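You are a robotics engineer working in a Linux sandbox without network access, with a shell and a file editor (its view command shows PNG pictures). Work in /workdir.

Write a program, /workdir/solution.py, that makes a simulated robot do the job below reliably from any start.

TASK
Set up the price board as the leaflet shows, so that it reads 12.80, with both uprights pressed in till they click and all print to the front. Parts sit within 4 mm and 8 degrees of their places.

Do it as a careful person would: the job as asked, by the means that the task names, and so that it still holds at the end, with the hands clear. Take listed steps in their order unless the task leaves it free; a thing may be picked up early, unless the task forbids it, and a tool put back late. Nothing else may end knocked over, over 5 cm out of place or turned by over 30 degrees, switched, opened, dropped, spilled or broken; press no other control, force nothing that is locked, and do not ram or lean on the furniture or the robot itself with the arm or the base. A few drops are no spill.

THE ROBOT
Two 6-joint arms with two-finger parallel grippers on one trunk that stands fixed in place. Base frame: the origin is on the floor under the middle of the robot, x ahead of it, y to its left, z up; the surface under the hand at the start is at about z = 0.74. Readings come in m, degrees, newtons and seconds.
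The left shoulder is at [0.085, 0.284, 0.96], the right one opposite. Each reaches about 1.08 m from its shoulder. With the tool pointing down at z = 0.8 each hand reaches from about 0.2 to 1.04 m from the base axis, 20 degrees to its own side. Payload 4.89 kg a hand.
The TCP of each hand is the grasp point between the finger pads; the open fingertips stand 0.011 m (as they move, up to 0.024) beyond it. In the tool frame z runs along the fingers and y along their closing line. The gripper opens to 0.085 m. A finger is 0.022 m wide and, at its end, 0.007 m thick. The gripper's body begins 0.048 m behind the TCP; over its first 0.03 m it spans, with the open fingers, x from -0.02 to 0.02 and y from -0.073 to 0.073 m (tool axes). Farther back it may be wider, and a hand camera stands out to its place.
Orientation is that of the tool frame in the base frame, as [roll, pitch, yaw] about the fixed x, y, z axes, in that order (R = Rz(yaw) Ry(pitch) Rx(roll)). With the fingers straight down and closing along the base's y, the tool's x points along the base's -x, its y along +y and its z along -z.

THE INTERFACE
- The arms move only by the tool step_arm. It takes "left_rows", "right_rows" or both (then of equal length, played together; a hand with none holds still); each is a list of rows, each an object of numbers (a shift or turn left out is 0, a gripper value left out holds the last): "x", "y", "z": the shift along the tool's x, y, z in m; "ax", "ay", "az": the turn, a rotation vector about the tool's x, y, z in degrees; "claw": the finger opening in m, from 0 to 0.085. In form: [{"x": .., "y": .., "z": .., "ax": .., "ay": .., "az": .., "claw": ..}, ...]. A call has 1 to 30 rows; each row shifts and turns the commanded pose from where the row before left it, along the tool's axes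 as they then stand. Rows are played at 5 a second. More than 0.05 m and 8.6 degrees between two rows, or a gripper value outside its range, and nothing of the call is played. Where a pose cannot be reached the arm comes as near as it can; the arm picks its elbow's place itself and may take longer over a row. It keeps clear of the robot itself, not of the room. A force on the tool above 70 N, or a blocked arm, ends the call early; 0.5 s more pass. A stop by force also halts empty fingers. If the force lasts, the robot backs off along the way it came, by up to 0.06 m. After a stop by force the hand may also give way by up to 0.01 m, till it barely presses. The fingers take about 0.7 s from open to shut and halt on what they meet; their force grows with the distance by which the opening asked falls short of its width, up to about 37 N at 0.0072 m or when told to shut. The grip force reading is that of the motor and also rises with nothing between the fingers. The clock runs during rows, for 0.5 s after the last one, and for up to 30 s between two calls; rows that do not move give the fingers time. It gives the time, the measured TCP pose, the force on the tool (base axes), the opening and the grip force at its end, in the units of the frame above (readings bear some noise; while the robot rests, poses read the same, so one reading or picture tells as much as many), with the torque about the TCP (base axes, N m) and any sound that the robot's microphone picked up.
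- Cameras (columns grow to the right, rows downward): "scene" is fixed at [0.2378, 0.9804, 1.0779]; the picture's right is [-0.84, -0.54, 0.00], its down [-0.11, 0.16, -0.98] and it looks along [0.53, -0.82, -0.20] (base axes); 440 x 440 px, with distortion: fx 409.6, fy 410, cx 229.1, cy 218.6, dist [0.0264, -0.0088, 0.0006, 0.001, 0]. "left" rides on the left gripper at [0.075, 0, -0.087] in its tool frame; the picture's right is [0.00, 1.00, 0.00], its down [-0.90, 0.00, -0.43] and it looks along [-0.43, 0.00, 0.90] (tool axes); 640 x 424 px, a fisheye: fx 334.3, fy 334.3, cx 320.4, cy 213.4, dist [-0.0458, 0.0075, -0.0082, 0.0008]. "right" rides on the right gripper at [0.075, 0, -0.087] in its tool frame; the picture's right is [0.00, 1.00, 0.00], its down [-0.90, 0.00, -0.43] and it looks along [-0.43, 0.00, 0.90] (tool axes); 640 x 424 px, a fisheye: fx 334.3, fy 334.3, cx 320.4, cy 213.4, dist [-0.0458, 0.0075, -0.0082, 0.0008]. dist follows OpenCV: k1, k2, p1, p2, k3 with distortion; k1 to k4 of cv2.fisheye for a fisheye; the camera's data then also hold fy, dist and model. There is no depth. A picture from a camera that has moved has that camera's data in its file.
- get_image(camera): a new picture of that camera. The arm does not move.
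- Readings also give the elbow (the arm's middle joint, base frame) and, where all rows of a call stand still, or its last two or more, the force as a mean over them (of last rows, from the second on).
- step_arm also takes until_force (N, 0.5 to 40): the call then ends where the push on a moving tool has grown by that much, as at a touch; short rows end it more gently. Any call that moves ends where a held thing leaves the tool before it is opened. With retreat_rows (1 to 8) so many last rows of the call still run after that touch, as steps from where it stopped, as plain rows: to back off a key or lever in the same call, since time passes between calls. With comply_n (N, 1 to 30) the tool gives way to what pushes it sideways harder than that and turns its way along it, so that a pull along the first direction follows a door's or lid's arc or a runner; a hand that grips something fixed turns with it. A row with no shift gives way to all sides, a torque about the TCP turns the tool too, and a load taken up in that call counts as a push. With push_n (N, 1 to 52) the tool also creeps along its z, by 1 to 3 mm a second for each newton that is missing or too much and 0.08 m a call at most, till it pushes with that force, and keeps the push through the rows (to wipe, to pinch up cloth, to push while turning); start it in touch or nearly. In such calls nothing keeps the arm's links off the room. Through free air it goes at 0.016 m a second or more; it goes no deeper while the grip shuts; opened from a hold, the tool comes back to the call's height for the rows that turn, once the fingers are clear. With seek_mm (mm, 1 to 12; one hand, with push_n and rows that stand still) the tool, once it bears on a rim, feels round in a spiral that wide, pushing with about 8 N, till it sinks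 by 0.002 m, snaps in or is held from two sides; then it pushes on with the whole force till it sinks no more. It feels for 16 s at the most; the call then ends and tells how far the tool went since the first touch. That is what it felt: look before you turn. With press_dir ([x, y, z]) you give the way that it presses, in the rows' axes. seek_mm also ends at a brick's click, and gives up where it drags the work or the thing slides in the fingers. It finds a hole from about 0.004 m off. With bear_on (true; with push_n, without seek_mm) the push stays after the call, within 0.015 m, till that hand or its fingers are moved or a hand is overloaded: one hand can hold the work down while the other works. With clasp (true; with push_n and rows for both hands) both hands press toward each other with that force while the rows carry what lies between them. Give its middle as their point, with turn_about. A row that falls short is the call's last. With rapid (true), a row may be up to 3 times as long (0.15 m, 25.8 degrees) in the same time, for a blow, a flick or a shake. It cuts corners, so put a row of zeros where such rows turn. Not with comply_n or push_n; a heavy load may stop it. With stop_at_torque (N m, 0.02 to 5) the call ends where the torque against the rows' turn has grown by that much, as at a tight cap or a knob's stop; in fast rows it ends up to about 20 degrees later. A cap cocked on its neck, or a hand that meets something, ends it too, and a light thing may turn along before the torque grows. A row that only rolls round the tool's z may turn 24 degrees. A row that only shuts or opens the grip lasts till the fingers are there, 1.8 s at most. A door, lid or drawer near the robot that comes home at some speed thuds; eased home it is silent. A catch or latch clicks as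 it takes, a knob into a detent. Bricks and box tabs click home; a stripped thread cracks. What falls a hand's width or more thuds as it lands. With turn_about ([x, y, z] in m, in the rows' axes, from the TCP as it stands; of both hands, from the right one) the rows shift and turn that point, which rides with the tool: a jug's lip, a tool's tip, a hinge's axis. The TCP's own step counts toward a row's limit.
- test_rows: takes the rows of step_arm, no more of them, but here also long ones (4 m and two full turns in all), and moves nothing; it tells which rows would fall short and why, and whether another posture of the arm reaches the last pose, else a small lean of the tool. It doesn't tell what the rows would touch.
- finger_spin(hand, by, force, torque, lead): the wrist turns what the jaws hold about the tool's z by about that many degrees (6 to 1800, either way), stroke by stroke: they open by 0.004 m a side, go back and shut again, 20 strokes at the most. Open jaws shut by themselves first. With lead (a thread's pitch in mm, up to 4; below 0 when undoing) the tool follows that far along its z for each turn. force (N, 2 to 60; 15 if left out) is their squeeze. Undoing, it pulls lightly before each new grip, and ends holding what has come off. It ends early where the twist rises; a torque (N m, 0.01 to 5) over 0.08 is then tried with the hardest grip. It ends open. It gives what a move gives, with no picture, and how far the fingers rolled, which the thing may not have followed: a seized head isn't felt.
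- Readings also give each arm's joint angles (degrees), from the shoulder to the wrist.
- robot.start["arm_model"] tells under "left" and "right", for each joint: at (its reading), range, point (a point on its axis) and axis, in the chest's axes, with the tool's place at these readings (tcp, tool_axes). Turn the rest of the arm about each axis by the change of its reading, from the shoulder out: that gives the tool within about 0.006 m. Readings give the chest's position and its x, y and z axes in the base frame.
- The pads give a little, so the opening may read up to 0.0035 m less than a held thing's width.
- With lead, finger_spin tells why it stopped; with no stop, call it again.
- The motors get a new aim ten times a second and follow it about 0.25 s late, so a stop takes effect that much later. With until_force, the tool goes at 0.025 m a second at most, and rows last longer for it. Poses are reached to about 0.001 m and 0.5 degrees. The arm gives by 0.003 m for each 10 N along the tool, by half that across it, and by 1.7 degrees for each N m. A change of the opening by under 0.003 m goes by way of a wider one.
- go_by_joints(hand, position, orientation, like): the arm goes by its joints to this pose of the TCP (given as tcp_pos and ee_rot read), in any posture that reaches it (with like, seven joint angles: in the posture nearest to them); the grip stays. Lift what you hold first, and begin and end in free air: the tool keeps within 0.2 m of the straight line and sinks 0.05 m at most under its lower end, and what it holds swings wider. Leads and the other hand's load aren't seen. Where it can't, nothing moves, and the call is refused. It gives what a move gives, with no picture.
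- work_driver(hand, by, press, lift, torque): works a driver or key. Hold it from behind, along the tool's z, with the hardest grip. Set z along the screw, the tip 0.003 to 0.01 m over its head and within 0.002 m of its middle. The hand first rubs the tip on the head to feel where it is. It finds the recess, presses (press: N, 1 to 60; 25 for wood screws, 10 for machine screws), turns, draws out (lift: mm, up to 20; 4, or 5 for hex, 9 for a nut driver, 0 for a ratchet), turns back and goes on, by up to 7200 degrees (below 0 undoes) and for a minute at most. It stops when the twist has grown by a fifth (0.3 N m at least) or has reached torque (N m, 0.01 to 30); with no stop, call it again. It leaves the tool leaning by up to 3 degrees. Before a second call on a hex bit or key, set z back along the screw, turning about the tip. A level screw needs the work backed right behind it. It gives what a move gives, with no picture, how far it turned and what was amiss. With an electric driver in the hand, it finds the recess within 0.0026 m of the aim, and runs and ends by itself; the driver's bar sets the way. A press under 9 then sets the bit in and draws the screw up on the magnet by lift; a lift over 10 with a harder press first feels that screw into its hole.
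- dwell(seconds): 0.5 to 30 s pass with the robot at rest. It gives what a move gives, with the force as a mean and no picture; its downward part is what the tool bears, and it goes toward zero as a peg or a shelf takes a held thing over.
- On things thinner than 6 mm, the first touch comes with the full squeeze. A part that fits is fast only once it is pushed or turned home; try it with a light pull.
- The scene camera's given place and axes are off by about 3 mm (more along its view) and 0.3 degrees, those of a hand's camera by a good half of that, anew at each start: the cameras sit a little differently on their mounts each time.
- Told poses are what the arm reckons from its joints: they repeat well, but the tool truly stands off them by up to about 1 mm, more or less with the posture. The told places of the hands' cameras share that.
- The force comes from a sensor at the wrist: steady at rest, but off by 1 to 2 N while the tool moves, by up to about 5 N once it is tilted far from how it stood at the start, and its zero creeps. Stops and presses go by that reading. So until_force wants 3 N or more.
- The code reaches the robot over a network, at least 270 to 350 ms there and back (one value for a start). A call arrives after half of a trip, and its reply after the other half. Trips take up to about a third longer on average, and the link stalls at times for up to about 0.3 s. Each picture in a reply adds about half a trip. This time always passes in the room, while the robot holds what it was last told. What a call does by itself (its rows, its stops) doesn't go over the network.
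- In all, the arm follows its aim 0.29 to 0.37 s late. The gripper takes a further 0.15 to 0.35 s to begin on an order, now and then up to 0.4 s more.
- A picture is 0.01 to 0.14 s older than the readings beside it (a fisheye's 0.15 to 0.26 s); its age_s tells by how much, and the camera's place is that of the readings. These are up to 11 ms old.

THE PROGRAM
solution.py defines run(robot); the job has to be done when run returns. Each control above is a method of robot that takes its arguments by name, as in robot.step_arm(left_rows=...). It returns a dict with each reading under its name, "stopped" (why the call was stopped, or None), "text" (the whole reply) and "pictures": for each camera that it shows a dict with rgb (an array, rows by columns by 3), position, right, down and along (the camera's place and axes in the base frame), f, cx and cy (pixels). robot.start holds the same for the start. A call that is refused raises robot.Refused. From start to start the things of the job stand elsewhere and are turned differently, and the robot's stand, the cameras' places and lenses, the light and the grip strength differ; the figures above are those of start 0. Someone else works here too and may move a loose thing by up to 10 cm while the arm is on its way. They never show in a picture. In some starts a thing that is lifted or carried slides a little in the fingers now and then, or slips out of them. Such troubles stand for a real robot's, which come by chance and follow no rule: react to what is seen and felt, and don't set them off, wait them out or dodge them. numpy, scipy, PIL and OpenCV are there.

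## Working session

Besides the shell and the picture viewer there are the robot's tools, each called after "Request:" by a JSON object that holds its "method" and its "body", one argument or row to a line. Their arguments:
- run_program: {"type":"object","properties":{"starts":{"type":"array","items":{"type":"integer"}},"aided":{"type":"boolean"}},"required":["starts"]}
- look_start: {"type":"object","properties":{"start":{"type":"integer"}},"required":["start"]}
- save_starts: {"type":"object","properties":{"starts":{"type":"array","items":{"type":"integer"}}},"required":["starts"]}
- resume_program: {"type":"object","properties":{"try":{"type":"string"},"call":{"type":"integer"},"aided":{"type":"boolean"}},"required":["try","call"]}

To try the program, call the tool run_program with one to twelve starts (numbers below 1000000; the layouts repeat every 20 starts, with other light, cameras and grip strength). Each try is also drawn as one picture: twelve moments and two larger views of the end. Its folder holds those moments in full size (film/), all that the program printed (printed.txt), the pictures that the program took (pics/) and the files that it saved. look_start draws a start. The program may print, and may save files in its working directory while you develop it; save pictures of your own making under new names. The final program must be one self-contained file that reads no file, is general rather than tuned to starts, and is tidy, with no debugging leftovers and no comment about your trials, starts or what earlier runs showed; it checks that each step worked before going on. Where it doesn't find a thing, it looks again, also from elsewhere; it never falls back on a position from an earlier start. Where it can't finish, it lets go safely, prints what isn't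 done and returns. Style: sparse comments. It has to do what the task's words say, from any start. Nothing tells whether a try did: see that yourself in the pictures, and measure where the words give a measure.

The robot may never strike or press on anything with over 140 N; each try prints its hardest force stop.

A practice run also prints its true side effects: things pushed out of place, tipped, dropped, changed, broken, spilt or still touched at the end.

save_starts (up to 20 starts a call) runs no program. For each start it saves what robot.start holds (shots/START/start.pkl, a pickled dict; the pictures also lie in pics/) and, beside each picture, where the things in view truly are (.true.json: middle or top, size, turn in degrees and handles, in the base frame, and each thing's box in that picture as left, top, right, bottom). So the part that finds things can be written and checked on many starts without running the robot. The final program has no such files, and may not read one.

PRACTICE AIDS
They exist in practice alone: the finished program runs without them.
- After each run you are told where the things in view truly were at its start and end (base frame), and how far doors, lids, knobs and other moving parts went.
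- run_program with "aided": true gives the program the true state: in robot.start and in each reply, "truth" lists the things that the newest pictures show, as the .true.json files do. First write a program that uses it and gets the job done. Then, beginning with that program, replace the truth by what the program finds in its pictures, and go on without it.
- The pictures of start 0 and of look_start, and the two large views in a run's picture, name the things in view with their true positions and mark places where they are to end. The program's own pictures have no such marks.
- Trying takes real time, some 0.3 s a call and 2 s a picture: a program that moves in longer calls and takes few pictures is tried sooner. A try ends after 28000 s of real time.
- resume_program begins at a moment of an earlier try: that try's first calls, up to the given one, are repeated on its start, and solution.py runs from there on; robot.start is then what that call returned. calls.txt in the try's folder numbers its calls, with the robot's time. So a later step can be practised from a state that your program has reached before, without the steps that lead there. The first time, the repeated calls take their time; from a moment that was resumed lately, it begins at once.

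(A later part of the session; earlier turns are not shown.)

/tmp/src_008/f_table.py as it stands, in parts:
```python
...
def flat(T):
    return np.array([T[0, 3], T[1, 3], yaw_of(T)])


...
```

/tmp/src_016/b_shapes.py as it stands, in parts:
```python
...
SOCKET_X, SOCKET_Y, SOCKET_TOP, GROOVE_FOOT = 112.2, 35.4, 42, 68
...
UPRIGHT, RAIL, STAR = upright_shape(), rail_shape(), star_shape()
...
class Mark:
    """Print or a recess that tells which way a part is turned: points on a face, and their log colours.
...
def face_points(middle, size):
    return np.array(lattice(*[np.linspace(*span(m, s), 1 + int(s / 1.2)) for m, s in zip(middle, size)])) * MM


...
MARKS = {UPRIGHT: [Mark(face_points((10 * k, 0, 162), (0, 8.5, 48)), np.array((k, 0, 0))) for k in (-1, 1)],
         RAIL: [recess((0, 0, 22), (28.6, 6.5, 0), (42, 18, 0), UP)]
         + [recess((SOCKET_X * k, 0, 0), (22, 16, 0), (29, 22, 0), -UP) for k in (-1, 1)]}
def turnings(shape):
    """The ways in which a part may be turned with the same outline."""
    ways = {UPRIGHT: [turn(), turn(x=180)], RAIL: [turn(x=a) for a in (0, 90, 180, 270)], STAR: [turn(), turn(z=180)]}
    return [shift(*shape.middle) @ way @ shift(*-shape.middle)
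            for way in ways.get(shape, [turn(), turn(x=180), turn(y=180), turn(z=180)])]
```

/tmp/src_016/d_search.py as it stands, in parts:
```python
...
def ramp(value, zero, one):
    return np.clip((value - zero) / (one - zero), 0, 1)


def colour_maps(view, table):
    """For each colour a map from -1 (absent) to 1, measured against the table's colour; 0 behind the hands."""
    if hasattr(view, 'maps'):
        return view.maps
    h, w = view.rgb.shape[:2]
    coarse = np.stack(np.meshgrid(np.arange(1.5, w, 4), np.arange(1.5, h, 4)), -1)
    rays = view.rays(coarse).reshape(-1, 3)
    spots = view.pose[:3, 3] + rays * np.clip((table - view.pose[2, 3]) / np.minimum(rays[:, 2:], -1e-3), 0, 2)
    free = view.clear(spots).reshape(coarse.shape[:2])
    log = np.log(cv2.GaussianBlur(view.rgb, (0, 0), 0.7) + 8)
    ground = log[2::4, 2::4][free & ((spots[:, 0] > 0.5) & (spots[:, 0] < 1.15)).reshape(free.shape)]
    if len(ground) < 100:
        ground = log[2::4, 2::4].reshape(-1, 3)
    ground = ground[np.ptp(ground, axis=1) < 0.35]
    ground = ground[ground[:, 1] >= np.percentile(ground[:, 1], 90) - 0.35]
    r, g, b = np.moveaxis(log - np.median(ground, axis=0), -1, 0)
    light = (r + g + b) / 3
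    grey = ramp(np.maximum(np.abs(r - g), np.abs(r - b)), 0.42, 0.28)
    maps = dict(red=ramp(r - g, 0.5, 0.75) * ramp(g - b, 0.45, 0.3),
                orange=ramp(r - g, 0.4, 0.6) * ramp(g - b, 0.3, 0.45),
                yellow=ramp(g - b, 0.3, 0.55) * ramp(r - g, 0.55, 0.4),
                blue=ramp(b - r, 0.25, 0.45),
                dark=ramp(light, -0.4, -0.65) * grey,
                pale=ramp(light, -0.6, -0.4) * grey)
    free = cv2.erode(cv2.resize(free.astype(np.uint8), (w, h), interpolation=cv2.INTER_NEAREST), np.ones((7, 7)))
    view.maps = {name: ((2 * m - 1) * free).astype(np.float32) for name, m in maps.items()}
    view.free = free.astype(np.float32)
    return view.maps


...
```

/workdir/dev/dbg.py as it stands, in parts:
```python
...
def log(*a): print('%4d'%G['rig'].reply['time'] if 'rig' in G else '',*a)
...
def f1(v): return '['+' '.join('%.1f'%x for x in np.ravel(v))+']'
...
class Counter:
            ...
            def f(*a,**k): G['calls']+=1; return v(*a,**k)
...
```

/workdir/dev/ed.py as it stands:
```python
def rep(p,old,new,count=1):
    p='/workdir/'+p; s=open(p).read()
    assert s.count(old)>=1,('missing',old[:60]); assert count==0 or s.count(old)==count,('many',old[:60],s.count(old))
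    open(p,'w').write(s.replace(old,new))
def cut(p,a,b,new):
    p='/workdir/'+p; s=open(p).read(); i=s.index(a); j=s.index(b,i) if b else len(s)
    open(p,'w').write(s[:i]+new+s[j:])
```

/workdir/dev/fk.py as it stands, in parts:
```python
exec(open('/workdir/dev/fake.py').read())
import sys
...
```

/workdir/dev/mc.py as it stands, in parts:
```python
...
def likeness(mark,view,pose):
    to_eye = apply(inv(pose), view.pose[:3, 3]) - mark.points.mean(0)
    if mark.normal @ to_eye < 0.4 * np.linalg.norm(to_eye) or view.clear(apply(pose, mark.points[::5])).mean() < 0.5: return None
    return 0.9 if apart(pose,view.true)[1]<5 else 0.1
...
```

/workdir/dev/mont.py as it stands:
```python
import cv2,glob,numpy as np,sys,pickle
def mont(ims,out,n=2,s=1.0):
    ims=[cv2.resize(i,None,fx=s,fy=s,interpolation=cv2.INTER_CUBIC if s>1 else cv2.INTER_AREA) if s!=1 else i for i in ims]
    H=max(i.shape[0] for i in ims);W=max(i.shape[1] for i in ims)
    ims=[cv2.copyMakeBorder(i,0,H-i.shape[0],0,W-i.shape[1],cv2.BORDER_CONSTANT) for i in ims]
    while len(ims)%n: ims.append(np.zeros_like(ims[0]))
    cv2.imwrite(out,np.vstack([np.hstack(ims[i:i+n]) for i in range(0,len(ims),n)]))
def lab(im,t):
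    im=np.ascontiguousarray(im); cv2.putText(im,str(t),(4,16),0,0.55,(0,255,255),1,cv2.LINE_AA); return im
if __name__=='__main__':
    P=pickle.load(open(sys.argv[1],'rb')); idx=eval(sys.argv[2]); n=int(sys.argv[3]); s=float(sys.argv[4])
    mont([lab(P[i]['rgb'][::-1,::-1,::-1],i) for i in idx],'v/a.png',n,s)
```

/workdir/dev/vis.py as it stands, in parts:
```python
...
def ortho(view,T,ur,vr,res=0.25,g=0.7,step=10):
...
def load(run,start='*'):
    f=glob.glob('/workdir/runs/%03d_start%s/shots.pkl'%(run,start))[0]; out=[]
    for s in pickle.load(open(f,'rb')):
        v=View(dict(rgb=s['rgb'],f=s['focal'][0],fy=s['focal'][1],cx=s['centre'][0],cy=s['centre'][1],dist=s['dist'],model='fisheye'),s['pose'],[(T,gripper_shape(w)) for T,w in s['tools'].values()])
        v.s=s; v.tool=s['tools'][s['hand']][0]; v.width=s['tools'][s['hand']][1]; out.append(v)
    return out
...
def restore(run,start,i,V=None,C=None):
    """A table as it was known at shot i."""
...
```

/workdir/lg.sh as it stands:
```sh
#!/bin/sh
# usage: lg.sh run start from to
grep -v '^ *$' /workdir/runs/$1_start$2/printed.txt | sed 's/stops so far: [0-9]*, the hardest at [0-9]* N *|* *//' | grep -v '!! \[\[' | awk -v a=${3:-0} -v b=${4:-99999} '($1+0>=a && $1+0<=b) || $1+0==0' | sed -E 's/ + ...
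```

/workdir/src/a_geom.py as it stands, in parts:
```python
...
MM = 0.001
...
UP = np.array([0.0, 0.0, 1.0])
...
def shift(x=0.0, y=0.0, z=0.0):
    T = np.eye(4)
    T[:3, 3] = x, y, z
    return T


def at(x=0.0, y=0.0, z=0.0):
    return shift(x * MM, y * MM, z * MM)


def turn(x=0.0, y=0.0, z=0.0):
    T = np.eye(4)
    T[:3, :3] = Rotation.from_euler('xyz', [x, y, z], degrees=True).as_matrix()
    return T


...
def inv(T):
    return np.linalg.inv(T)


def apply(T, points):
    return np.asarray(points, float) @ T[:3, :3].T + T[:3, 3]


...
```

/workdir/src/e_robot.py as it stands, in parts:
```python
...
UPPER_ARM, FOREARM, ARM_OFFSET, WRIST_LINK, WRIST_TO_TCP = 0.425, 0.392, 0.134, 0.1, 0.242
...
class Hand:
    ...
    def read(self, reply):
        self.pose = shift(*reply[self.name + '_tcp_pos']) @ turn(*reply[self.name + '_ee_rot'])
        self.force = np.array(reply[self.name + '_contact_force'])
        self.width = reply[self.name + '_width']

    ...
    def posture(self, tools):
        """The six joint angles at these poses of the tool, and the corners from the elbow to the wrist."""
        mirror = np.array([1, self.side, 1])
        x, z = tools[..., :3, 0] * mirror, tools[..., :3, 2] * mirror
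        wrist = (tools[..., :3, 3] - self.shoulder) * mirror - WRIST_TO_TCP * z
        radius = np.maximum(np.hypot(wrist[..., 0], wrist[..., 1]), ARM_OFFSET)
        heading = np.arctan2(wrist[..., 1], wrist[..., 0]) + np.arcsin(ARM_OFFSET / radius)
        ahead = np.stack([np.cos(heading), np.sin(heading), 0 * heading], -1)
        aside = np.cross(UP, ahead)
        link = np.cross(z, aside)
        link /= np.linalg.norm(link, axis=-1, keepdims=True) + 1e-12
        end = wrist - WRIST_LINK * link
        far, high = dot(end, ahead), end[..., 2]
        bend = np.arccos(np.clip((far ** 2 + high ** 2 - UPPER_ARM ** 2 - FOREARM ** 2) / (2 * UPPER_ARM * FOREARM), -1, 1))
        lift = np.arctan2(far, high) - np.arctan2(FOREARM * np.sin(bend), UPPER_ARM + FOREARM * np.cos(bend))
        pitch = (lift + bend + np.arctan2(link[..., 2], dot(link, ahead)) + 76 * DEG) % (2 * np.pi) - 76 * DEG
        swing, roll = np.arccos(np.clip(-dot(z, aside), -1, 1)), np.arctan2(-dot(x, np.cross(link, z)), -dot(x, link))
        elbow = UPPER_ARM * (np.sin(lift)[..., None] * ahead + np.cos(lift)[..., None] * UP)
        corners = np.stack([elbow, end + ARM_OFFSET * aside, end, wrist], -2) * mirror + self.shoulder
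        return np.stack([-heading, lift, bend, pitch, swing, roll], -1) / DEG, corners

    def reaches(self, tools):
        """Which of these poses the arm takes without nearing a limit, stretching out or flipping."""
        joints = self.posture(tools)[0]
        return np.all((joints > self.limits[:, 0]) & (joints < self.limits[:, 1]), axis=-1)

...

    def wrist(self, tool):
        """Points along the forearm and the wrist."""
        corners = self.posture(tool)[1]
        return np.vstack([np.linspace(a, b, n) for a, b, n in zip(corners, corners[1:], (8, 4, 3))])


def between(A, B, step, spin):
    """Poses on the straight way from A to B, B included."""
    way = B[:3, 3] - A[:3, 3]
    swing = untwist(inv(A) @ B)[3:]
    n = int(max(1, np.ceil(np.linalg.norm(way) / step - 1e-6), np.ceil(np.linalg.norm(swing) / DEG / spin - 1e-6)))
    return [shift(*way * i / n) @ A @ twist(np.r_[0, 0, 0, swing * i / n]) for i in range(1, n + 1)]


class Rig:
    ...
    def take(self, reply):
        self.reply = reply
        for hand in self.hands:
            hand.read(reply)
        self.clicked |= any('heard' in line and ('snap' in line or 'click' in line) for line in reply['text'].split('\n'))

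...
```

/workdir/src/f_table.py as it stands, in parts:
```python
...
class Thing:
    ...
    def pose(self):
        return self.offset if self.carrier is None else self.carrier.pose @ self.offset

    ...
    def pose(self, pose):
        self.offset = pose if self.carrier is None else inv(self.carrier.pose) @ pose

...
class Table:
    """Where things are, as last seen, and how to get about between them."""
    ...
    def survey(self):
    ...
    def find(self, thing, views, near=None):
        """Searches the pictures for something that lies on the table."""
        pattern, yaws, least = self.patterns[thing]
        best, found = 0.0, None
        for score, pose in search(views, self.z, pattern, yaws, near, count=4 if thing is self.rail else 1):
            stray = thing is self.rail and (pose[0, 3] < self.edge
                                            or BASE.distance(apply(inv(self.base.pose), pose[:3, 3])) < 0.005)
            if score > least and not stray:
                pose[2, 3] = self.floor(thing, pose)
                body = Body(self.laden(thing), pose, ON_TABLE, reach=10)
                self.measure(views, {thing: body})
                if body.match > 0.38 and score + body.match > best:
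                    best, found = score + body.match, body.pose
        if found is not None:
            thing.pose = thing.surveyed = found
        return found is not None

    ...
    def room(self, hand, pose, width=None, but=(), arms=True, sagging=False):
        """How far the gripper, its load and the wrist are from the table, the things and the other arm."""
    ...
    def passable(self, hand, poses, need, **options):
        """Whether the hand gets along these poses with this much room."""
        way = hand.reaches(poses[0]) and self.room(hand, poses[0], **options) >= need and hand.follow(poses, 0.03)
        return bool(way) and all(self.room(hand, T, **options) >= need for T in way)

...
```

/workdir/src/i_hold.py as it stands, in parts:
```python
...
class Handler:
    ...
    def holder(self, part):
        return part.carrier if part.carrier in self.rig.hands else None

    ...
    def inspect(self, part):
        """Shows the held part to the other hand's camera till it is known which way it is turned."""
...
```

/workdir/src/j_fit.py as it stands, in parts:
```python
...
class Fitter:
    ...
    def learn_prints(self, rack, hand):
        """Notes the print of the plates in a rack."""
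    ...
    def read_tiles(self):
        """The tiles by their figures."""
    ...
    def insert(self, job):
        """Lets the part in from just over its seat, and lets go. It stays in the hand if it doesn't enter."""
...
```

View /workdir/v/a.png

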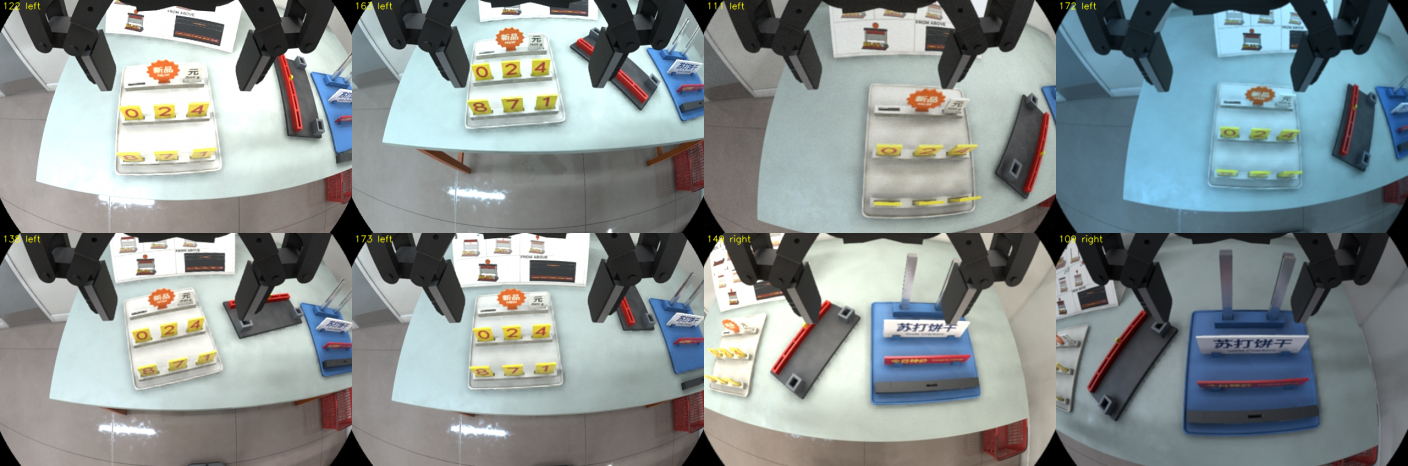

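```bash
cd /workdir && cat > /tmp/e1.py <<'EOF'
import sys; sys.path.insert(0,'/workdir/dev')
from ed import *
rep('src/d_search.py','''    ground = ground[np.ptp(ground, axis=1) < 0.35]
''','''    casts = np.ptp(ground - np.median(ground - ground.mean(1, keepdims=True), axis=0), axis=1)
    ground = ground[casts <= max(np.percentile(casts, 30), 0.2)]
''')
rep('src/d_search.py',"yellow=ramp(g - b, 0.3, 0.55)","yellow=ramp(g - b, 0.18, 0.42)")
rep('src/f_table.py','if score > least and not stray:','if score > 0.3 * least and not stray:')
rep('src/f_table.py','if body.match > 0.38 and score + body.match > best:','if body.match > (0.38 if score > least else 0.62) and score + body.match > best:')
# reach limits
rep('src/e_robot.py','''        bend = np.arccos(np.clip((far ** 2 + high ** 2 - UPPER_ARM ** 2 - FOREARM ** 2) / (2 * UPPER_ARM * FOREARM), -1, 1))
''','''        stretch = (far ** 2 + high ** 2 - UPPER_ARM ** 2 - FOREARM ** 2) / (2 * UPPER_ARM * FOREARM)
        bend = np.arccos(np.clip(stretch, -1, 1)) - np.maximum(stretch - 1, 0)
''')
cut('src/e_robot.py','    def reaches(self, tools):','    def wrist(','''    def excess(self, joints):
        return np.maximum(self.limits[:, 0] - joints, joints - self.limits[:, 1]).max(-1)

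    def reaches(self, tools):
        """Which of these poses the arm takes without nearing a limit, stretching out or flipping."""
        return self.excess(self.posture(tools)[0]) < 0

    def follow(self, poses, step):
        """The poses on the way from the first of these to the last; None if the arm can't follow them.
        If it starts beyond a limit, it may not get any farther beyond."""
        way = np.array([T for A, B in zip(poses, poses[1:]) for T in between(A, B, step, 15)])
        joints = self.posture(np.vstack([[poses[0]], way]))[0]
        excess = self.excess(joints)
        return list(way) if excess.max() <= max(excess[0], 0) and np.abs(np.diff(joints, axis=0)).max() < 60 else None

''')
rep('src/f_table.py','''        way = hand.reaches(poses[0]) and self.room(hand, poses[0], **options) >= need and hand.follow(poses, 0.03)
''','''        start = (poses[0] is hand.aim or hand.reaches(poses[0])) and self.room(hand, poses[0], **options) >= need
        way = start and hand.follow(poses, 0.03)
''')
EOF
python3 /tmp/e1.py; cat > dev/e11.py <<'EOF'
def _run(robot):
    t=Table(Rig(robot)); f=Fitter(t); h=f.handler
    t.survey(); log('edge %.3f'%t.edge,[f1(flat(x.pose)*[1000,1000,1]) for x in (t.base,t.figure_rack,t.frame_rack,t.rail)])
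    try:
        f.learn_prints(t.figure_rack,t.rig.left); f.learn_prints(t.frame_rack,t.rig.right); f.read_tiles(); log([x.name[-1] for x in t.tiles])
    except Trouble: pass
    for _ in range(3):
        if not h.holder(t.rail): h.take(t.rail,lambda hand,grip:(0,lambda:True))
    ways=turnings(RAIL); seq=[[ways[k]] for k in (0,0,0,2,1)]+[[]]; marks=list(t.rail.marks); pick=[marks[:1],marks[1:2],marks[2:],marks[1:],marks[1:],marks]
    def rec(part): part.marks=pick.pop(0); return seq.pop(0)
    h.recognise=rec; t.rail.sightings=[]
    try: h.inspect(t.rail)
    finally: G['states']=[(v.no,v.pose,p) for v,p in t.rail.sightings]; t.rail.marks=marks
EOF
./mk.sh e11; cat > /tmp/t.py <<'EOF'
exec(open('/workdir/dev/vis.py').read())
rig,t,V=restore(18,28,len(load(18,28))-1); h=rig.right; h.aim=h.pose=shift(.780,.085,1.1176)@turn(*[0,0,0])@np.block([[V[-1].s['tools']['right'][0][:3,:3],np.zeros((3,1))],[np.zeros((1,3)),np.ones((1,1))]])
print(open('/workdir/runs/018_start28/calls.txt').read()[-200:])
EOF
python3 dev/fk.py "[0]" | head -3
```

```text
0 17.4s 1723
      watch unit:True b10 r20 d250
    unit t:l c[0 1 0] d[ 0.  0. -1.] p[ 0.  0. 59.]
```

Request:
{"method": "run_program", "body": {
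  "starts": [122,172,111,149,109,29,31,166]
}}

```text
start 122: the program ran to its end; ended at 34 s after 18 calls; force stops 0; side effects: none; picture: runs/023_start122/film.png
truly, at the start (base frame, m): price board base middle [0.855, -0.025, 0.764], turned 173.0 degrees; figure one tile middle [0.687, 0.282, 0.783], turned -87.0 degrees; figure two tile middle [0.773, 0.353, 0.783], turned -87.0 degrees; figure eight tile middle [0.679, 0.414, 0.783], turned -87.0 degrees; figure zero tile middle [0.769, 0.419, 0.783], turned -87.0 degrees; unit tile middle [0.866, 0.292, 0.783], turned -87.0 degrees; name panel middle [0.838, -0.271, 0.785], turned -88.0 degrees; offer panel middle [0.763, -0.273, 0.768], turned -88.0 degrees; top rail middle [0.634, -0.266, 0.751], turned 86.0 degrees; star flash middle [0.862, 0.358, 0.795], turned -87.0 degrees; grooved upright middle [0.914, -0.219, 0.85], turned -88.0 degrees; grooved upright middle [0.916, -0.319, 0.85], turned -88.0 degrees; figure seven tile middle [0.683, 0.348, 0.783], turned -87.0 degrees; figure four tile middle [0.777, 0.287, 0.783], turned -87.0 degrees; figure rack middle [0.793, 0.354, 0.752], turned -87.0 degrees
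truly, at the end (base frame, m): price board base middle [0.855, -0.025, 0.764], turned 173.0 degrees; figure one tile middle [0.687, 0.282, 0.783], turned -87.0 degrees; figure two tile middle [0.773, 0.353, 0.783], turned -87.0 degrees; figure eight tile middle [0.679, 0.414, 0.783], turned -87.0 degrees; figure zero tile middle [0.769, 0.419, 0.783], turned -87.0 degrees; unit tile middle [0.866, 0.292, 0.783], turned -87.0 degrees; name panel middle [0.838, -0.271, 0.785], turned -88.0 degrees; offer panel middle [0.763, -0.273, 0.768], turned -88.0 degrees; top rail middle [0.634, -0.266, 0.751], turned 86.0 degrees; star flash middle [0.862, 0.358, 0.795], turned -87.0 degrees; grooved upright middle [0.914, -0.219, 0.85], turned -88.0 degrees; grooved upright middle [0.916, -0.319, 0.85], turned -88.0 degrees; frame rack middle [0.808, -0.272, 0.757], turned -88.0 degrees; figure seven tile middle [0.683, 0.348, 0.783], turned -87.0 degrees
^^^^^^^
  File "solution.py", line 1023, in play
    self.check_holds()
    ~~~~~~~~~~~~~~~~^^
  File "solution.py", line 1003, in check_holds
    raise Dropped(f'a part slipped out of the {hand.name} hand')
<run_path>.Dropped: a part slipped out of the right hand

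  34 cpu 6

start 172: the program ran to its end; ended at 127 s after 44 calls; force stops 0; side effects: sign rail is still touched; picture: runs/023_start172/film.png
truly, at the start (base frame, m): price board base middle [0.659, -0.029, 0.764], turned 151.0 degrees; figure one tile middle [0.53, 0.234, 0.783], turned -93.0 degrees; figure two tile middle [0.624, 0.295, 0.783], turned -93.0 degrees; figure eight tile middle [0.538, 0.366, 0.783], turned -93.0 degrees; figure zero tile middle [0.628, 0.36, 0.783], turned -93.0 degrees; unit tile middle [0.71, 0.223, 0.783], turned -93.0 degrees; name panel middle [0.705, -0.335, 0.785], turned -86.0 degrees; offer panel middle [0.63, -0.34, 0.768], turned -86.0 degrees; top rail middle [0.567, -0.344, 0.759], turned -86.0 degrees; star flash middle [0.713, 0.289, 0.795], turned -93.0 degrees; grooved upright middle [0.778, -0.28, 0.85], turned -86.0 degrees; grooved upright middle [0.785, -0.38, 0.85], turned -86.0 degrees; figure seven tile middle [0.534, 0.3, 0.783], turned -93.0 degrees; figure four tile middle [0.62, 0.229, 0.783], turned -93.0 degrees; figure rack middle [0.644, 0.293, 0.752], turned -93.0 degrees; frame rack middle [0.675, -0.337, 0.757], turned -86.0 degrees
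truly, at the end (base frame, m): price board base middle [0.659, -0.029, 0.764], turned 151.0 degrees; figure one tile middle [0.53, 0.234, 0.783], turned -93.0 degrees; figure two tile middle [0.624, 0.295, 0.783], turned -93.0 degrees; figure zero tile middle [0.628, 0.36, 0.783], turned -93.0 degrees; unit tile middle [0.71, 0.223, 0.783], turned -93.0 degrees; name panel middle [0.705, -0.335, 0.785], turned -86.0 degrees; offer panel middle [0.63, -0.34, 0.768], turned -86.0 degrees; top rail middle [0.798, 0.007, 0.871], turned -101.0 degrees; star flash middle [0.713, 0.289, 0.795], turned -93.0 degrees; grooved upright middle [0.778, -0.28, 0.85], turned -86.0 degrees; grooved upright middle [0.785, -0.38, 0.85], turned -86.0 degrees; price board leaflet middle [1.017, 0.205, 0.873], turned -82.0 degrees; figure four tile middle [0.62, 0.229, 0.783], turned -93.0 degrees; frame rack middle [0.675, -0.337, 0.757], turned -86.0 degrees; figure rack middle [0.644, 0.293, 0.752], turned -93.0 degrees; figure seven tile middle [0.534, 0.3, 0.783], turned -93.0 degrees
   held #15 to 0.91/64 L-1.00 [0.9 -0.0 0.0 -0.3 -0.5 0.1]
 125   meet 128 3 [(array([ 675. , -100. ,  943.8]), array([ 0.9,  0. , -0.5])), (array([798. ,   9.8, 889.2]), array([-0. , -0.1, -1. ]))] 1s
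 125   held #17 to 0.92/88 L-1.00 [-1.4 -0.3 -0.7 0.2 0.4 0.1]
 125 cpu 18

start 111: the program ran to its end; ended at 124 s after 43 calls; force stops 0; side effects: sign rail is still touched; picture: runs/023_start111/film.png
truly, at the start (base frame, m): price board base middle [0.674, -0.015, 0.764], turned -40.0 degrees; figure one tile middle [0.572, 0.225, 0.783], turned -92.0 degrees; figure two tile middle [0.664, 0.287, 0.783], turned -92.0 degrees; figure eight tile middle [0.577, 0.357, 0.783], turned -92.0 degrees; figure zero tile middle [0.667, 0.353, 0.783], turned -92.0 degrees; unit tile middle [0.752, 0.218, 0.783], turned -92.0 degrees; name panel middle [0.765, -0.341, 0.785], turned -82.0 degrees; offer panel middle [0.691, -0.352, 0.768], turned -82.0 degrees; top rail middle [0.528, -0.421, 0.751], turned -94.0 degrees; star flash middle [0.754, 0.284, 0.795], turned -92.0 degrees; grooved upright middle [0.834, -0.28, 0.85], turned -82.0 degrees; grooved upright middle [0.848, -0.379, 0.85], turned -82.0 degrees; figure seven tile middle [0.574, 0.291, 0.783], turned -92.0 degrees; figure four tile middle [0.662, 0.221, 0.783], turned -92.0 degrees; figure rack middle [0.684, 0.286, 0.752], turned -92.0 degrees; frame rack middle [0.735, -0.345, 0.757], turned -82.0 degrees
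truly, at the end (base frame, m): price board base middle [0.674, -0.015, 0.764], turned -40.0 degrees; figure one tile middle [0.572, 0.225, 0.783], turned -92.0 degrees; figure two tile middle [0.664, 0.287, 0.783], turned -92.0 degrees; figure eight tile middle [0.577, 0.357, 0.783], turned -92.0 degrees; figure zero tile middle [0.667, 0.353, 0.783], turned -92.0 degrees; unit tile middle [0.752, 0.218, 0.783], turned -92.0 degrees; name panel middle [0.765, -0.341, 0.785], turned -82.0 degrees; offer panel middle [0.691, -0.352, 0.768], turned -82.0 degrees; top rail middle [0.799, 0.004, 0.873], turned -100.0 degrees; star flash middle [0.754, 0.284, 0.795], turned -92.0 degrees; grooved upright middle [0.834, -0.28, 0.85], turned -82.0 degrees; grooved upright middle [0.848, -0.379, 0.85], turned -82.0 degrees; figure four tile middle [0.662, 0.221, 0.783], turned -92.0 degrees; frame rack middle [0.735, -0.345, 0.757], turned -82.0 degrees; figure rack middle [0.684, 0.286, 0.752], turned -92.0 degrees; price board leaflet middle [1.025, 0.282, 0.873], turned -88.0 degrees
6   held #15 to 0.93/65 L-1.00 [0.2 0.0 -0.4 -0.2 -0.4 0.0]
 122   meet 128 3 [(array([ 675.1, -107.7,  943.4]), array([ 0.9,  0. , -0.5])), (array([799.3,   4.6, 889.2]), array([-0. , -0.1, -1. ]))] 1s
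 122   held #17 to 0.97/91 L-1.00 [0.8 -0.1 -0.0 0.1 0.1 0.1]
 122 cpu 17

start 149: the program ran to its end; ended at 121 s after 44 calls; force stops 0; side effects: sign rail is still touched; picture: runs/023_start149/film.png
truly, at the start (base frame, m): price board base middle [0.739, 0.023, 0.764], turned 150.0 degrees; figure one tile middle [0.605, 0.261, 0.783], turned -89.0 degrees; figure two tile middle [0.694, 0.329, 0.783], turned -89.0 degrees; figure eight tile middle [0.603, 0.393, 0.783], turned -89.0 degrees; figure zero tile middle [0.693, 0.395, 0.783], turned -89.0 degrees; unit tile middle [0.785, 0.265, 0.783], turned -89.0 degrees; name panel middle [0.764, -0.269, 0.785], turned -89.0 degrees; offer panel middle [0.689, -0.27, 0.768], turned -89.0 degrees; top rail middle [0.626, -0.271, 0.759], turned -89.0 degrees; star flash middle [0.784, 0.331, 0.795], turned -89.0 degrees; grooved upright middle [0.84, -0.218, 0.85], turned -89.0 degrees; grooved upright middle [0.841, -0.318, 0.85], turned -89.0 degrees; figure seven tile middle [0.604, 0.327, 0.783], turned -89.0 degrees; figure four tile middle [0.695, 0.263, 0.783], turned -89.0 degrees; frame rack middle [0.734, -0.269, 0.757], turned -89.0 degrees; figure rack middle [0.714, 0.33, 0.752], turned -89.0 degrees
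truly, at the end (base frame, m): price board base middle [0.739, 0.023, 0.764], turned 150.0 degrees; figure one tile middle [0.605, 0.261, 0.783], turned -89.0 degrees; figure two tile middle [0.694, 0.329, 0.783], turned -89.0 degrees; figure eight tile middle [0.603, 0.393, 0.783], turned -89.0 degrees; figure zero tile middle [0.693, 0.395, 0.783], turned -89.0 degrees; unit tile middle [0.785, 0.265, 0.783], turned -89.0 degrees; name panel middle [0.764, -0.269, 0.785], turned -89.0 degrees; offer panel middle [0.689, -0.27, 0.768], turned -89.0 degrees; top rail middle [0.793, -0.03, 0.938], turned -139.0 degrees; star flash middle [0.784, 0.331, 0.795], turned -89.0 degrees; grooved upright middle [0.84, -0.218, 0.85], turned -89.0 degrees; grooved upright middle [0.841, -0.318, 0.85], turned -89.0 degrees; frame rack middle [0.734, -0.269, 0.757], turned -89.0 degrees; figure four tile middle [0.695, 0.263, 0.783], turned -89.0 degrees; figure rack middle [0.714, 0.33, 0.752], turned -89.0 degrees; price board leaflet middle [1.01, 0.332, 0.873], turned -88.0 degrees
   held #15 to 0.93/66 L-1.00 [0.5 -0.2 -0.6 -0.3 -0.5 0.1]
 120   meet 128 28 [(array([ 627. , -107. , 1006.5]), array([ 0.7,  0. , -0.7])), (array([795.5, -35.7, 954.5]), array([-0.1,  0.4, -0.9]))] 0s
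 120   held #17 to 0.93/91 L-1.00 [0.7 0.3 -0.1 0.1 0.4 0.1]
 120 cpu 16

start 109: the program ran to its end; ended at 122 s after 44 calls; force stops 0; side effects: sign rail is still touched; picture: runs/023_start109/film.png
truly, at the start (base frame, m): price board base middle [0.739, 0.023, 0.764], turned 150.0 degrees; figure one tile middle [0.605, 0.261, 0.783], turned -89.0 degrees; figure two tile middle [0.694, 0.329, 0.783], turned -89.0 degrees; figure eight tile middle [0.603, 0.393, 0.783], turned -89.0 degrees; figure zero tile middle [0.693, 0.395, 0.783], turned -89.0 degrees; unit tile middle [0.785, 0.265, 0.783], turned -89.0 degrees; name panel middle [0.764, -0.269, 0.785], turned -89.0 degrees; offer panel middle [0.689, -0.27, 0.768], turned -89.0 degrees; top rail middle [0.626, -0.271, 0.759], turned -89.0 degrees; star flash middle [0.784, 0.331, 0.795], turned -89.0 degrees; grooved upright middle [0.84, -0.218, 0.85], turned -89.0 degrees; grooved upright middle [0.841, -0.318, 0.85], turned -89.0 degrees; figure seven tile middle [0.604, 0.327, 0.783], turned -89.0 degrees; frame rack middle [0.734, -0.269, 0.757], turned -89.0 degrees; figure four tile middle [0.695, 0.263, 0.783], turned -89.0 degrees; figure rack middle [0.714, 0.33, 0.752], turned -89.0 degrees
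truly, at the end (base frame, m): price board base middle [0.739, 0.023, 0.764], turned 150.0 degrees; figure one tile middle [0.605, 0.261, 0.783], turned -89.0 degrees; figure two tile middle [0.694, 0.329, 0.783], turned -89.0 degrees; figure eight tile middle [0.603, 0.393, 0.783], turned -89.0 degrees; figure zero tile middle [0.693, 0.395, 0.783], turned -89.0 degrees; unit tile middle [0.785, 0.265, 0.783], turned -89.0 degrees; name panel middle [0.764, -0.269, 0.785], turned -89.0 degrees; offer panel middle [0.689, -0.27, 0.768], turned -89.0 degrees; top rail middle [0.791, -0.029, 0.939], turned -138.0 degrees; star flash middle [0.784, 0.331, 0.795], turned -89.0 degrees; grooved upright middle [0.84, -0.218, 0.85], turned -89.0 degrees; grooved upright middle [0.841, -0.318, 0.85], turned -89.0 degrees; frame rack middle [0.734, -0.269, 0.757], turned -89.0 degrees; figure four tile middle [0.695, 0.263, 0.783], turned -89.0 degrees; figure rack middle [0.714, 0.33, 0.752], turned -89.0 degrees; price board leaflet middle [1.01, 0.332, 0.873], turned -88.0 degrees
   held #15 to 0.97/68 L-1.00 [0.6 -0.2 -1.5 0.1 -0.3 -0.0]
 120   meet 128 28 [(array([ 627.3, -108. , 1006.6]), array([ 0.7,  0. , -0.7])), (array([793.2, -36. , 954.3]), array([-0.1,  0.4, -0.9]))] 0s
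 120   held #17 to 0.92/83 L-1.00 [-0.4 0.0 0.9 0.6 0.2 0.1]
 120 cpu 15

start 29: the program ran to its end; ended at 124 s after 44 calls; force stops 0; side effects: sign rail is still touched; picture: runs/023_start29/film.png
truly, at the start (base frame, m): price board base middle [0.739, 0.023, 0.764], turned 150.0 degrees; figure one tile middle [0.605, 0.261, 0.783], turned -89.0 degrees; figure two tile middle [0.694, 0.329, 0.783], turned -89.0 degrees; figure eight tile middle [0.603, 0.393, 0.783], turned -89.0 degrees; figure zero tile middle [0.693, 0.395, 0.783], turned -89.0 degrees; unit tile middle [0.785, 0.265, 0.783], turned -89.0 degrees; name panel middle [0.764, -0.269, 0.785], turned -89.0 degrees; offer panel middle [0.689, -0.27, 0.768], turned -89.0 degrees; top rail middle [0.626, -0.271, 0.759], turned -89.0 degrees; star flash middle [0.784, 0.331, 0.795], turned -89.0 degrees; grooved upright middle [0.84, -0.218, 0.85], turned -89.0 degrees; grooved upright middle [0.841, -0.318, 0.85], turned -89.0 degrees; figure seven tile middle [0.604, 0.327, 0.783], turned -89.0 degrees; figure four tile middle [0.695, 0.263, 0.783], turned -89.0 degrees; figure rack middle [0.714, 0.33, 0.752], turned -89.0 degrees; frame rack middle [0.734, -0.269, 0.757], turned -89.0 degrees
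truly, at the end (base frame, m): price board base middle [0.739, 0.023, 0.764], turned 150.0 degrees; figure one tile middle [0.605, 0.261, 0.783], turned -89.0 degrees; figure two tile middle [0.694, 0.329, 0.783], turned -89.0 degrees; figure eight tile middle [0.603, 0.393, 0.783], turned -89.0 degrees; figure zero tile middle [0.693, 0.395, 0.783], turned -89.0 degrees; unit tile middle [0.785, 0.265, 0.783], turned -89.0 degrees; name panel middle [0.764, -0.269, 0.785], turned -89.0 degrees; offer panel middle [0.689, -0.27, 0.768], turned -89.0 degrees; top rail middle [0.791, -0.031, 0.938], turned -138.0 degrees; star flash middle [0.784, 0.331, 0.795], turned -89.0 degrees; grooved upright middle [0.84, -0.218, 0.85], turned -89.0 degrees; grooved upright middle [0.841, -0.318, 0.85], turned -89.0 degrees; frame rack middle [0.734, -0.269, 0.757], turned -89.0 degrees; figure four tile middle [0.695, 0.263, 0.783], turned -89.0 degrees; figure rack middle [0.714, 0.33, 0.752], turned -89.0 degrees; price board leaflet middle [1.01, 0.332, 0.873], turned -88.0 degrees
  held #15 to 0.88/61 L-1.00 [0.5 -1.1 -0.4 -0.3 0.2 0.1]
 122   meet 128 28 [(array([ 627.2, -108.8, 1007.1]), array([ 0.7,  0. , -0.7])), (array([793.2, -37.2, 953. ]), array([-0.1,  0.4, -0.9]))] 0s
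 122   held #17 to 0.77/71 L-1.00 [-1.1 0.4 0.3 -0.1 -0.5 0.1]
 122 cpu 16

start 31: the program ran to its end; ended at 120 s after 43 calls; force stops 0; side effects: sign rail is still touched; picture: runs/023_start31/film.png
truly, at the start (base frame, m): price board base middle [0.674, -0.015, 0.764], turned -40.0 degrees; figure one tile middle [0.572, 0.225, 0.783], turned -92.0 degrees; figure two tile middle [0.664, 0.287, 0.783], turned -92.0 degrees; figure eight tile middle [0.577, 0.357, 0.783], turned -92.0 degrees; figure zero tile middle [0.667, 0.353, 0.783], turned -92.0 degrees; unit tile middle [0.752, 0.218, 0.783], turned -92.0 degrees; name panel middle [0.765, -0.341, 0.785], turned -82.0 degrees; offer panel middle [0.691, -0.352, 0.768], turned -82.0 degrees; top rail middle [0.528, -0.421, 0.751], turned -94.0 degrees; star flash middle [0.754, 0.284, 0.795], turned -92.0 degrees; grooved upright middle [0.834, -0.28, 0.85], turned -82.0 degrees; grooved upright middle [0.848, -0.379, 0.85], turned -82.0 degrees; figure seven tile middle [0.574, 0.291, 0.783], turned -92.0 degrees; figure four tile middle [0.662, 0.221, 0.783], turned -92.0 degrees; figure rack middle [0.684, 0.286, 0.752], turned -92.0 degrees; frame rack middle [0.735, -0.345, 0.757], turned -82.0 degrees
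truly, at the end (base frame, m): price board base middle [0.674, -0.015, 0.764], turned -40.0 degrees; figure one tile middle [0.572, 0.225, 0.783], turned -92.0 degrees; figure two tile middle [0.664, 0.287, 0.783], turned -92.0 degrees; figure eight tile middle [0.577, 0.357, 0.783], turned -92.0 degrees; figure zero tile middle [0.667, 0.353, 0.783], turned -92.0 degrees; unit tile middle [0.752, 0.218, 0.783], turned -92.0 degrees; name panel middle [0.765, -0.341, 0.785], turned -82.0 degrees; offer panel middle [0.691, -0.352, 0.768], turned -82.0 degrees; top rail middle [0.801, 0.003, 0.874], turned -101.0 degrees; star flash middle [0.754, 0.284, 0.795], turned -92.0 degrees; grooved upright middle [0.834, -0.28, 0.85], turned -82.0 degrees; grooved upright middle [0.848, -0.379, 0.85], turned -82.0 degrees; figure four tile middle [0.662, 0.221, 0.783], turned -92.0 degrees; frame rack middle [0.735, -0.345, 0.757], turned -82.0 degrees; figure rack middle [0.684, 0.286, 0.752], turned -92.0 degrees; price board leaflet middle [1.025, 0.282, 0.873], turned -88.0 degrees
   held #15 to 0.93/68 L-1.00 [0.0 0.1 -1.3 -0.2 -0.3 0.1]
 118   meet 128 3 [(array([ 675.2, -107.1,  944.2]), array([ 0.9,  0. , -0.5])), (array([800.5,   3.3, 891. ]), array([-0. , -0.1, -1. ]))] 1s
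 118   held #17 to 0.78/76 L-1.00 [0.8 -0.3 -0.0 0.2 0.6 -0.2]
 118 cpu 18

start 166: the program ran to its end; ended at 75 s after 34 calls; force stops 0; side effects: none; picture: runs/023_start166/film.png
truly, at the start (base frame, m): price board base middle [0.99, -0.069, 0.764], turned -10.0 degrees; figure one tile middle [0.687, 0.206, 0.783], turned -80.0 degrees; figure two tile middle [0.765, 0.286, 0.783], turned -80.0 degrees; figure eight tile middle [0.665, 0.336, 0.783], turned -80.0 degrees; figure zero tile middle [0.753, 0.351, 0.783], turned -80.0 degrees; unit tile middle [0.864, 0.236, 0.783], turned -80.0 degrees; name panel middle [0.83, -0.325, 0.785], turned -90.0 degrees; offer panel middle [0.755, -0.325, 0.768], turned -90.0 degrees; top rail middle [0.658, 0.015, 0.751], turned -69.0 degrees; star flash middle [0.853, 0.301, 0.795], turned -80.0 degrees; grooved upright middle [0.907, -0.275, 0.85], turned -90.0 degrees; grooved upright middle [0.907, -0.375, 0.85], turned -90.0 degrees; figure seven tile middle [0.676, 0.271, 0.783], turned -80.0 degrees; figure four tile middle [0.776, 0.221, 0.783], turned -80.0 degrees; figure rack middle [0.784, 0.29, 0.752], turned -80.0 degrees
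truly, at the end (base frame, m): price board base middle [0.99, -0.069, 0.764], turned -10.0 degrees; figure one tile middle [0.687, 0.206, 0.783], turned -80.0 degrees; figure two tile middle [0.765, 0.286, 0.783], turned -80.0 degrees; figure eight tile middle [0.665, 0.336, 0.783], turned -80.0 degrees; figure zero tile middle [0.753, 0.351, 0.783], turned -80.0 degrees; unit tile middle [0.864, 0.236, 0.783], turned -80.0 degrees; name panel middle [0.83, -0.325, 0.785], turned -90.0 degrees; offer panel middle [0.755, -0.325, 0.768], turned -90.0 degrees; top rail middle [1.045, -0.264, 0.758], turned -85.0 degrees; star flash middle [0.853, 0.301, 0.795], turned -80.0 degrees; grooved upright middle [0.907, -0.275, 0.85], turned -90.0 degrees; grooved upright middle [0.907, -0.375, 0.85], turned -90.0 degrees; figure four tile middle [0.776, 0.221, 0.783], turned -80.0 degrees; figure seven tile middle [0.676, 0.271, 0.783], turned -80.0 degrees; figure rack middle [0.784, 0.29, 0.752], turned -80.0 degrees
^^^^^^^
  File "solution.py", line 1023, in play
    self.check_holds()
    ~~~~~~~~~~~~~~~~^^
  File "solution.py", line 1003, in check_holds
    raise Dropped(f'a part slipped out of the {hand.name} hand')
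<run_path>.Dropped: a part slipped out of the left hand

  75 cpu 10
```

```bash
cd /workdir; ls runs | tail -22 | tr '\n' ' '; for s in 122 172 111 149 109 29 31 166; do echo "== $s"; ./lg.sh 023 $s | grep -E 'edge|TROUBLE|!!|^ *[0-9]+ \[' | cut -c1-170; done; cat > dev/rl.py <<'EOF'
exec(open('/workdir/dev/vis.py').read())
DATA=[]
for s in (172,111,149,109,29,31):
    V=load(23,s); C=pickle.load(open('/workdir/runs/023_start%d/cases.pkl'%s,'rb'))
    for no,vp,P in C['states']:
        v=V[no]; v.pose=vp; DATA.append((s,v,P))
if __name__=='__main__':
  ims=[]
  for s,v,P in DATA:
    if s not in (172,149,31) or v.width<0.05: continue
    best=[]
    for k in range(4):
        F=P@shift(*RAIL.middle)@turn(x=90*k)@at(z=12 if k%2 else 11); e=apply(inv(F),v.pose[:3,3]); best.append((e[2],k,F))
    _,k,F=max(best,key=lambda b:b[0])
    im=ortho(v,F,(-135,135),(-16,16),0.45,1.0,1000).astype(float); m=np.median(im[20:-20]); im=np.clip((im-m)*5+128,0,255).astype(np.uint8)
    ims.append(lab(im,'%s face %d'%(s,k)))
  mont([ims[i+5*j] for i in range(5) for j in range(3)],'/workdir/v/a.png',3,0.8)
EOF
python3 dev/rl.py
```

```text
015_start19 015_start7 016_start2 016_start3 016_start4 016_start5 017_start22 017_start23 017_start25 017_start37 018_start24 018_start28 018_start29 018_start31 023_start109 023_start111 023_start122 023_start149 023_start166 023_start172 023_start29 023_start31 == 122
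 6 edge 0.606 ['[855.9 -25.8 173.2]', '[794.0 354.6 -86.6]', '[808.5 -272.6 -88.7]', '[635.0 -266.8 85.9]']
 15 ['8', '7', '1', '0', '2', '4']
 34 !! stopped in row 6 (right hand): the held thing left the tool [[500.0, 461.0, 1100.0, 85.3], [634.0, -265.0, 813.0, 0.0]]
 34 TROUBLE a part slipped out of the right hand
== 172
 5 edge 0.456 ['[658.6 -28.4 150.6]', '[644.0 293.9 -93.2]', '[674.0 -336.4 -86.3]', '[567.1 -344.1 93.8]']
 15 ['8', '7', '1', '0', '2', '4']
== 111
 6 edge 0.503 ['[673.7 -15.1 -40.2]', '[684.6 287.2 -92.1]', '[733.8 -345.0 -81.6]', '[527.7 -421.1 85.9]']
 16 ['8', '7', '1', '0', '2', '4']
== 149
 5 edge 0.502 ['[738.5 23.2 150.0]', '[713.6 330.5 -88.8]', '[732.5 -268.3 -89.3]', '[625.0 -270.7 90.9]']
 15 ['8', '7', '1', '0', '2', '4']
== 109
 6 edge 0.505 ['[739.5 22.3 149.7]', '[715.2 329.8 -88.8]', '[732.8 -269.8 -89.4]', '[625.7 -271.3 90.6]']
 16 ['8', '7', '1', '0', '2', '4']
== 29
 6 edge 0.505 ['[740.1 21.2 149.6]', '[715.4 329.4 -88.9]', '[732.4 -270.1 -89.7]', '[625.2 -272.6 90.3]']
 16 ['8', '7', '1', '0', '2', '4']
== 31
 5 edge 0.505 ['[674.3 -14.8 -40.1]', '[684.5 287.5 -91.9]', '[734.4 -344.7 -81.6]', '[527.7 -421.4 85.8]']
 15 ['8', '7', '1', '0', '2', '4']
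== 166
 6 edge 0.598 ['[988.8 -68.5 -10.5]', '[784.0 290.0 -80.2]', '[798.2 -323.7 -90.1]', '[656.8 15.0 111.2]']
 15 ['8', '7', '1', '0', '2', '4']
 75 !! heard: thud | stopped in row 8 (left hand): the held thing left the tool [[848.0, 20.0, 1032.0, 0.0], [501.0, -437.0, 1100.0, 85.1]]
 75 TROUBLE a part slipped out of the left hand
```

View /workdir/v/a.png

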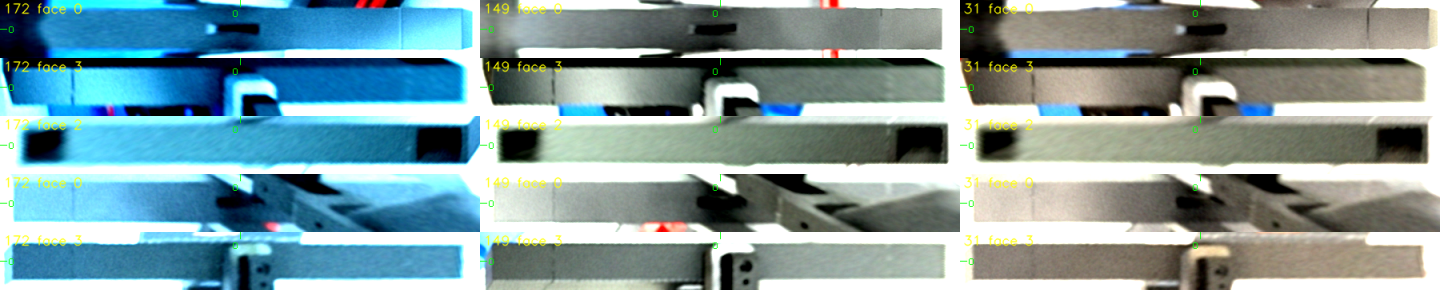

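```bash
cd /workdir && cat > /tmp/t.py <<'EOF'
__name__='x'
exec(open('/workdir/dev/rl.py').read())
V=load(18,31); C=pickle.load(open('/workdir/runs/018_start31/cases.pkl','rb')); c=C['cases'][-1]; W=turnings(RAIL)
for i in (162,163,164): DATA.append((18,V[i],c['pose']@W[2]))
for i in range(166,196,2):
    P=[p for n,p,_ in V[i+2].s['things'] if n=='top rail'][0]; h=V[i+2].s['tools']['right'][0]
    for j in (i,i+1): DATA.append((18,V[j],V[j].s['tools']['right'][0]@inv(h)@P@W[2]))
V=load(17,37); c=pickle.load(open('/workdir/runs/017_start37/cases.pkl','rb'))['cases'][-1]
for i in (144,145,146): DATA.append((37,V[i],c['pose']))
def rec(middle,size,pm,ps,normal,depth):
    points=face_points(pm,ps); inside=np.all(np.abs(points/MM-middle)<=np.divide(size,2)+0.01,axis=1)
    return Mark(points,np.array(normal),np.outer(inside,[-depth]*3))
def ev(marks,sign,label):
    T={0:[],1:[]}; F={0:[],1:[]}
    for s,v,P in DATA:
        for k,w in enumerate(W):
            for j,m in enumerate(marks):
                x=likeness(m,v,P@w)
                if x is None: continue
                if sign: x=max(x,sign*likeness(Mark(m.points,m.normal,-m.shades),v,P@w))
                (F if k else T)[min(j,1)].append(x)
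    print(label)
    for j in (0,1): print('   ',['slot','pocket'][j],'true',np.sort(T[j]).round(2)[::max(1,len(T[j])//12)],'false top',np.sort(F[j])[::-1][:6].round(2),len(F[j]))
ev(MARKS[RAIL],0,'old')
for d in (0.15,0.3):
  for pw in (10,):
    M=[rec((0,0,22),(28.6,6.5,0),(0,0,22),(42,14,0),UP,d)]+[rec((SOCKET_X*k,0,0),(22,16,0),(104*k,0,0),(30,pw,0),-UP,d) for k in (-1,1)]
    ev(M,0,'d%.2f pw%d'%(d,pw)); ev(M,1,'abs')
EOF
python3 /tmp/t.py
```

```text
old
    slot true [0.07 0.62 0.68 0.71 0.72 0.73 0.74 0.75 0.77 0.79 0.8  0.81 0.83 0.83] false top [0.46 0.39 0.3  0.29 0.29 0.28] 33
    pocket true [0.61 0.61 0.62 0.62 0.63 0.63 0.64 0.65 0.65 0.66 0.66 0.67] false top [0.51 0.5  0.45 0.44 0.44 0.44] 87
d0.15 pw10
    slot true [0.   0.62 0.69 0.71 0.72 0.73 0.73 0.75 0.76 0.77 0.78 0.79 0.8  0.8 ] false top [0.52 0.45 0.36 0.33 0.31 0.31] 33
    pocket true [0.46 0.5  0.55 0.58 0.59 0.63 0.63 0.68 0.69 0.73 0.73 0.76] false top [0.45 0.31 0.31 0.3  0.26 0.25] 87
abs
    slot true [0.41 0.62 0.69 0.71 0.72 0.73 0.73 0.75 0.76 0.77 0.78 0.79 0.8  0.8 ] false top [0.71 0.69 0.68 0.63 0.63 0.61] 33
    pocket true [0.46 0.5  0.55 0.58 0.59 0.63 0.63 0.68 0.69 0.73 0.73 0.76] false top [0.45 0.31 0.31 0.3  0.3  0.3 ] 87
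d0.30 pw10
    slot true [0.   0.6  0.68 0.69 0.71 0.71 0.72 0.73 0.74 0.77 0.77 0.78 0.79 0.8 ] false top [0.47 0.37 0.27 0.27 0.26 0.23] 33
    pocket true [0.45 0.47 0.54 0.54 0.57 0.61 0.62 0.66 0.68 0.71 0.72 0.73] false top [0.31 0.24 0.23 0.22 0.2  0.19] 87
abs
    slot true [0.29 0.6  0.68 0.69 0.71 0.71 0.72 0.73 0.74 0.77 0.77 0.78 0.79 0.8 ] false top [0.64 0.61 0.61 0.57 0.55 0.52] 33
    pocket true [0.45 0.47 0.54 0.54 0.57 0.61 0.62 0.66 0.68 0.71 0.72 0.73] false top [0.31 0.29 0.28 0.25 0.24 0.23] 87
```

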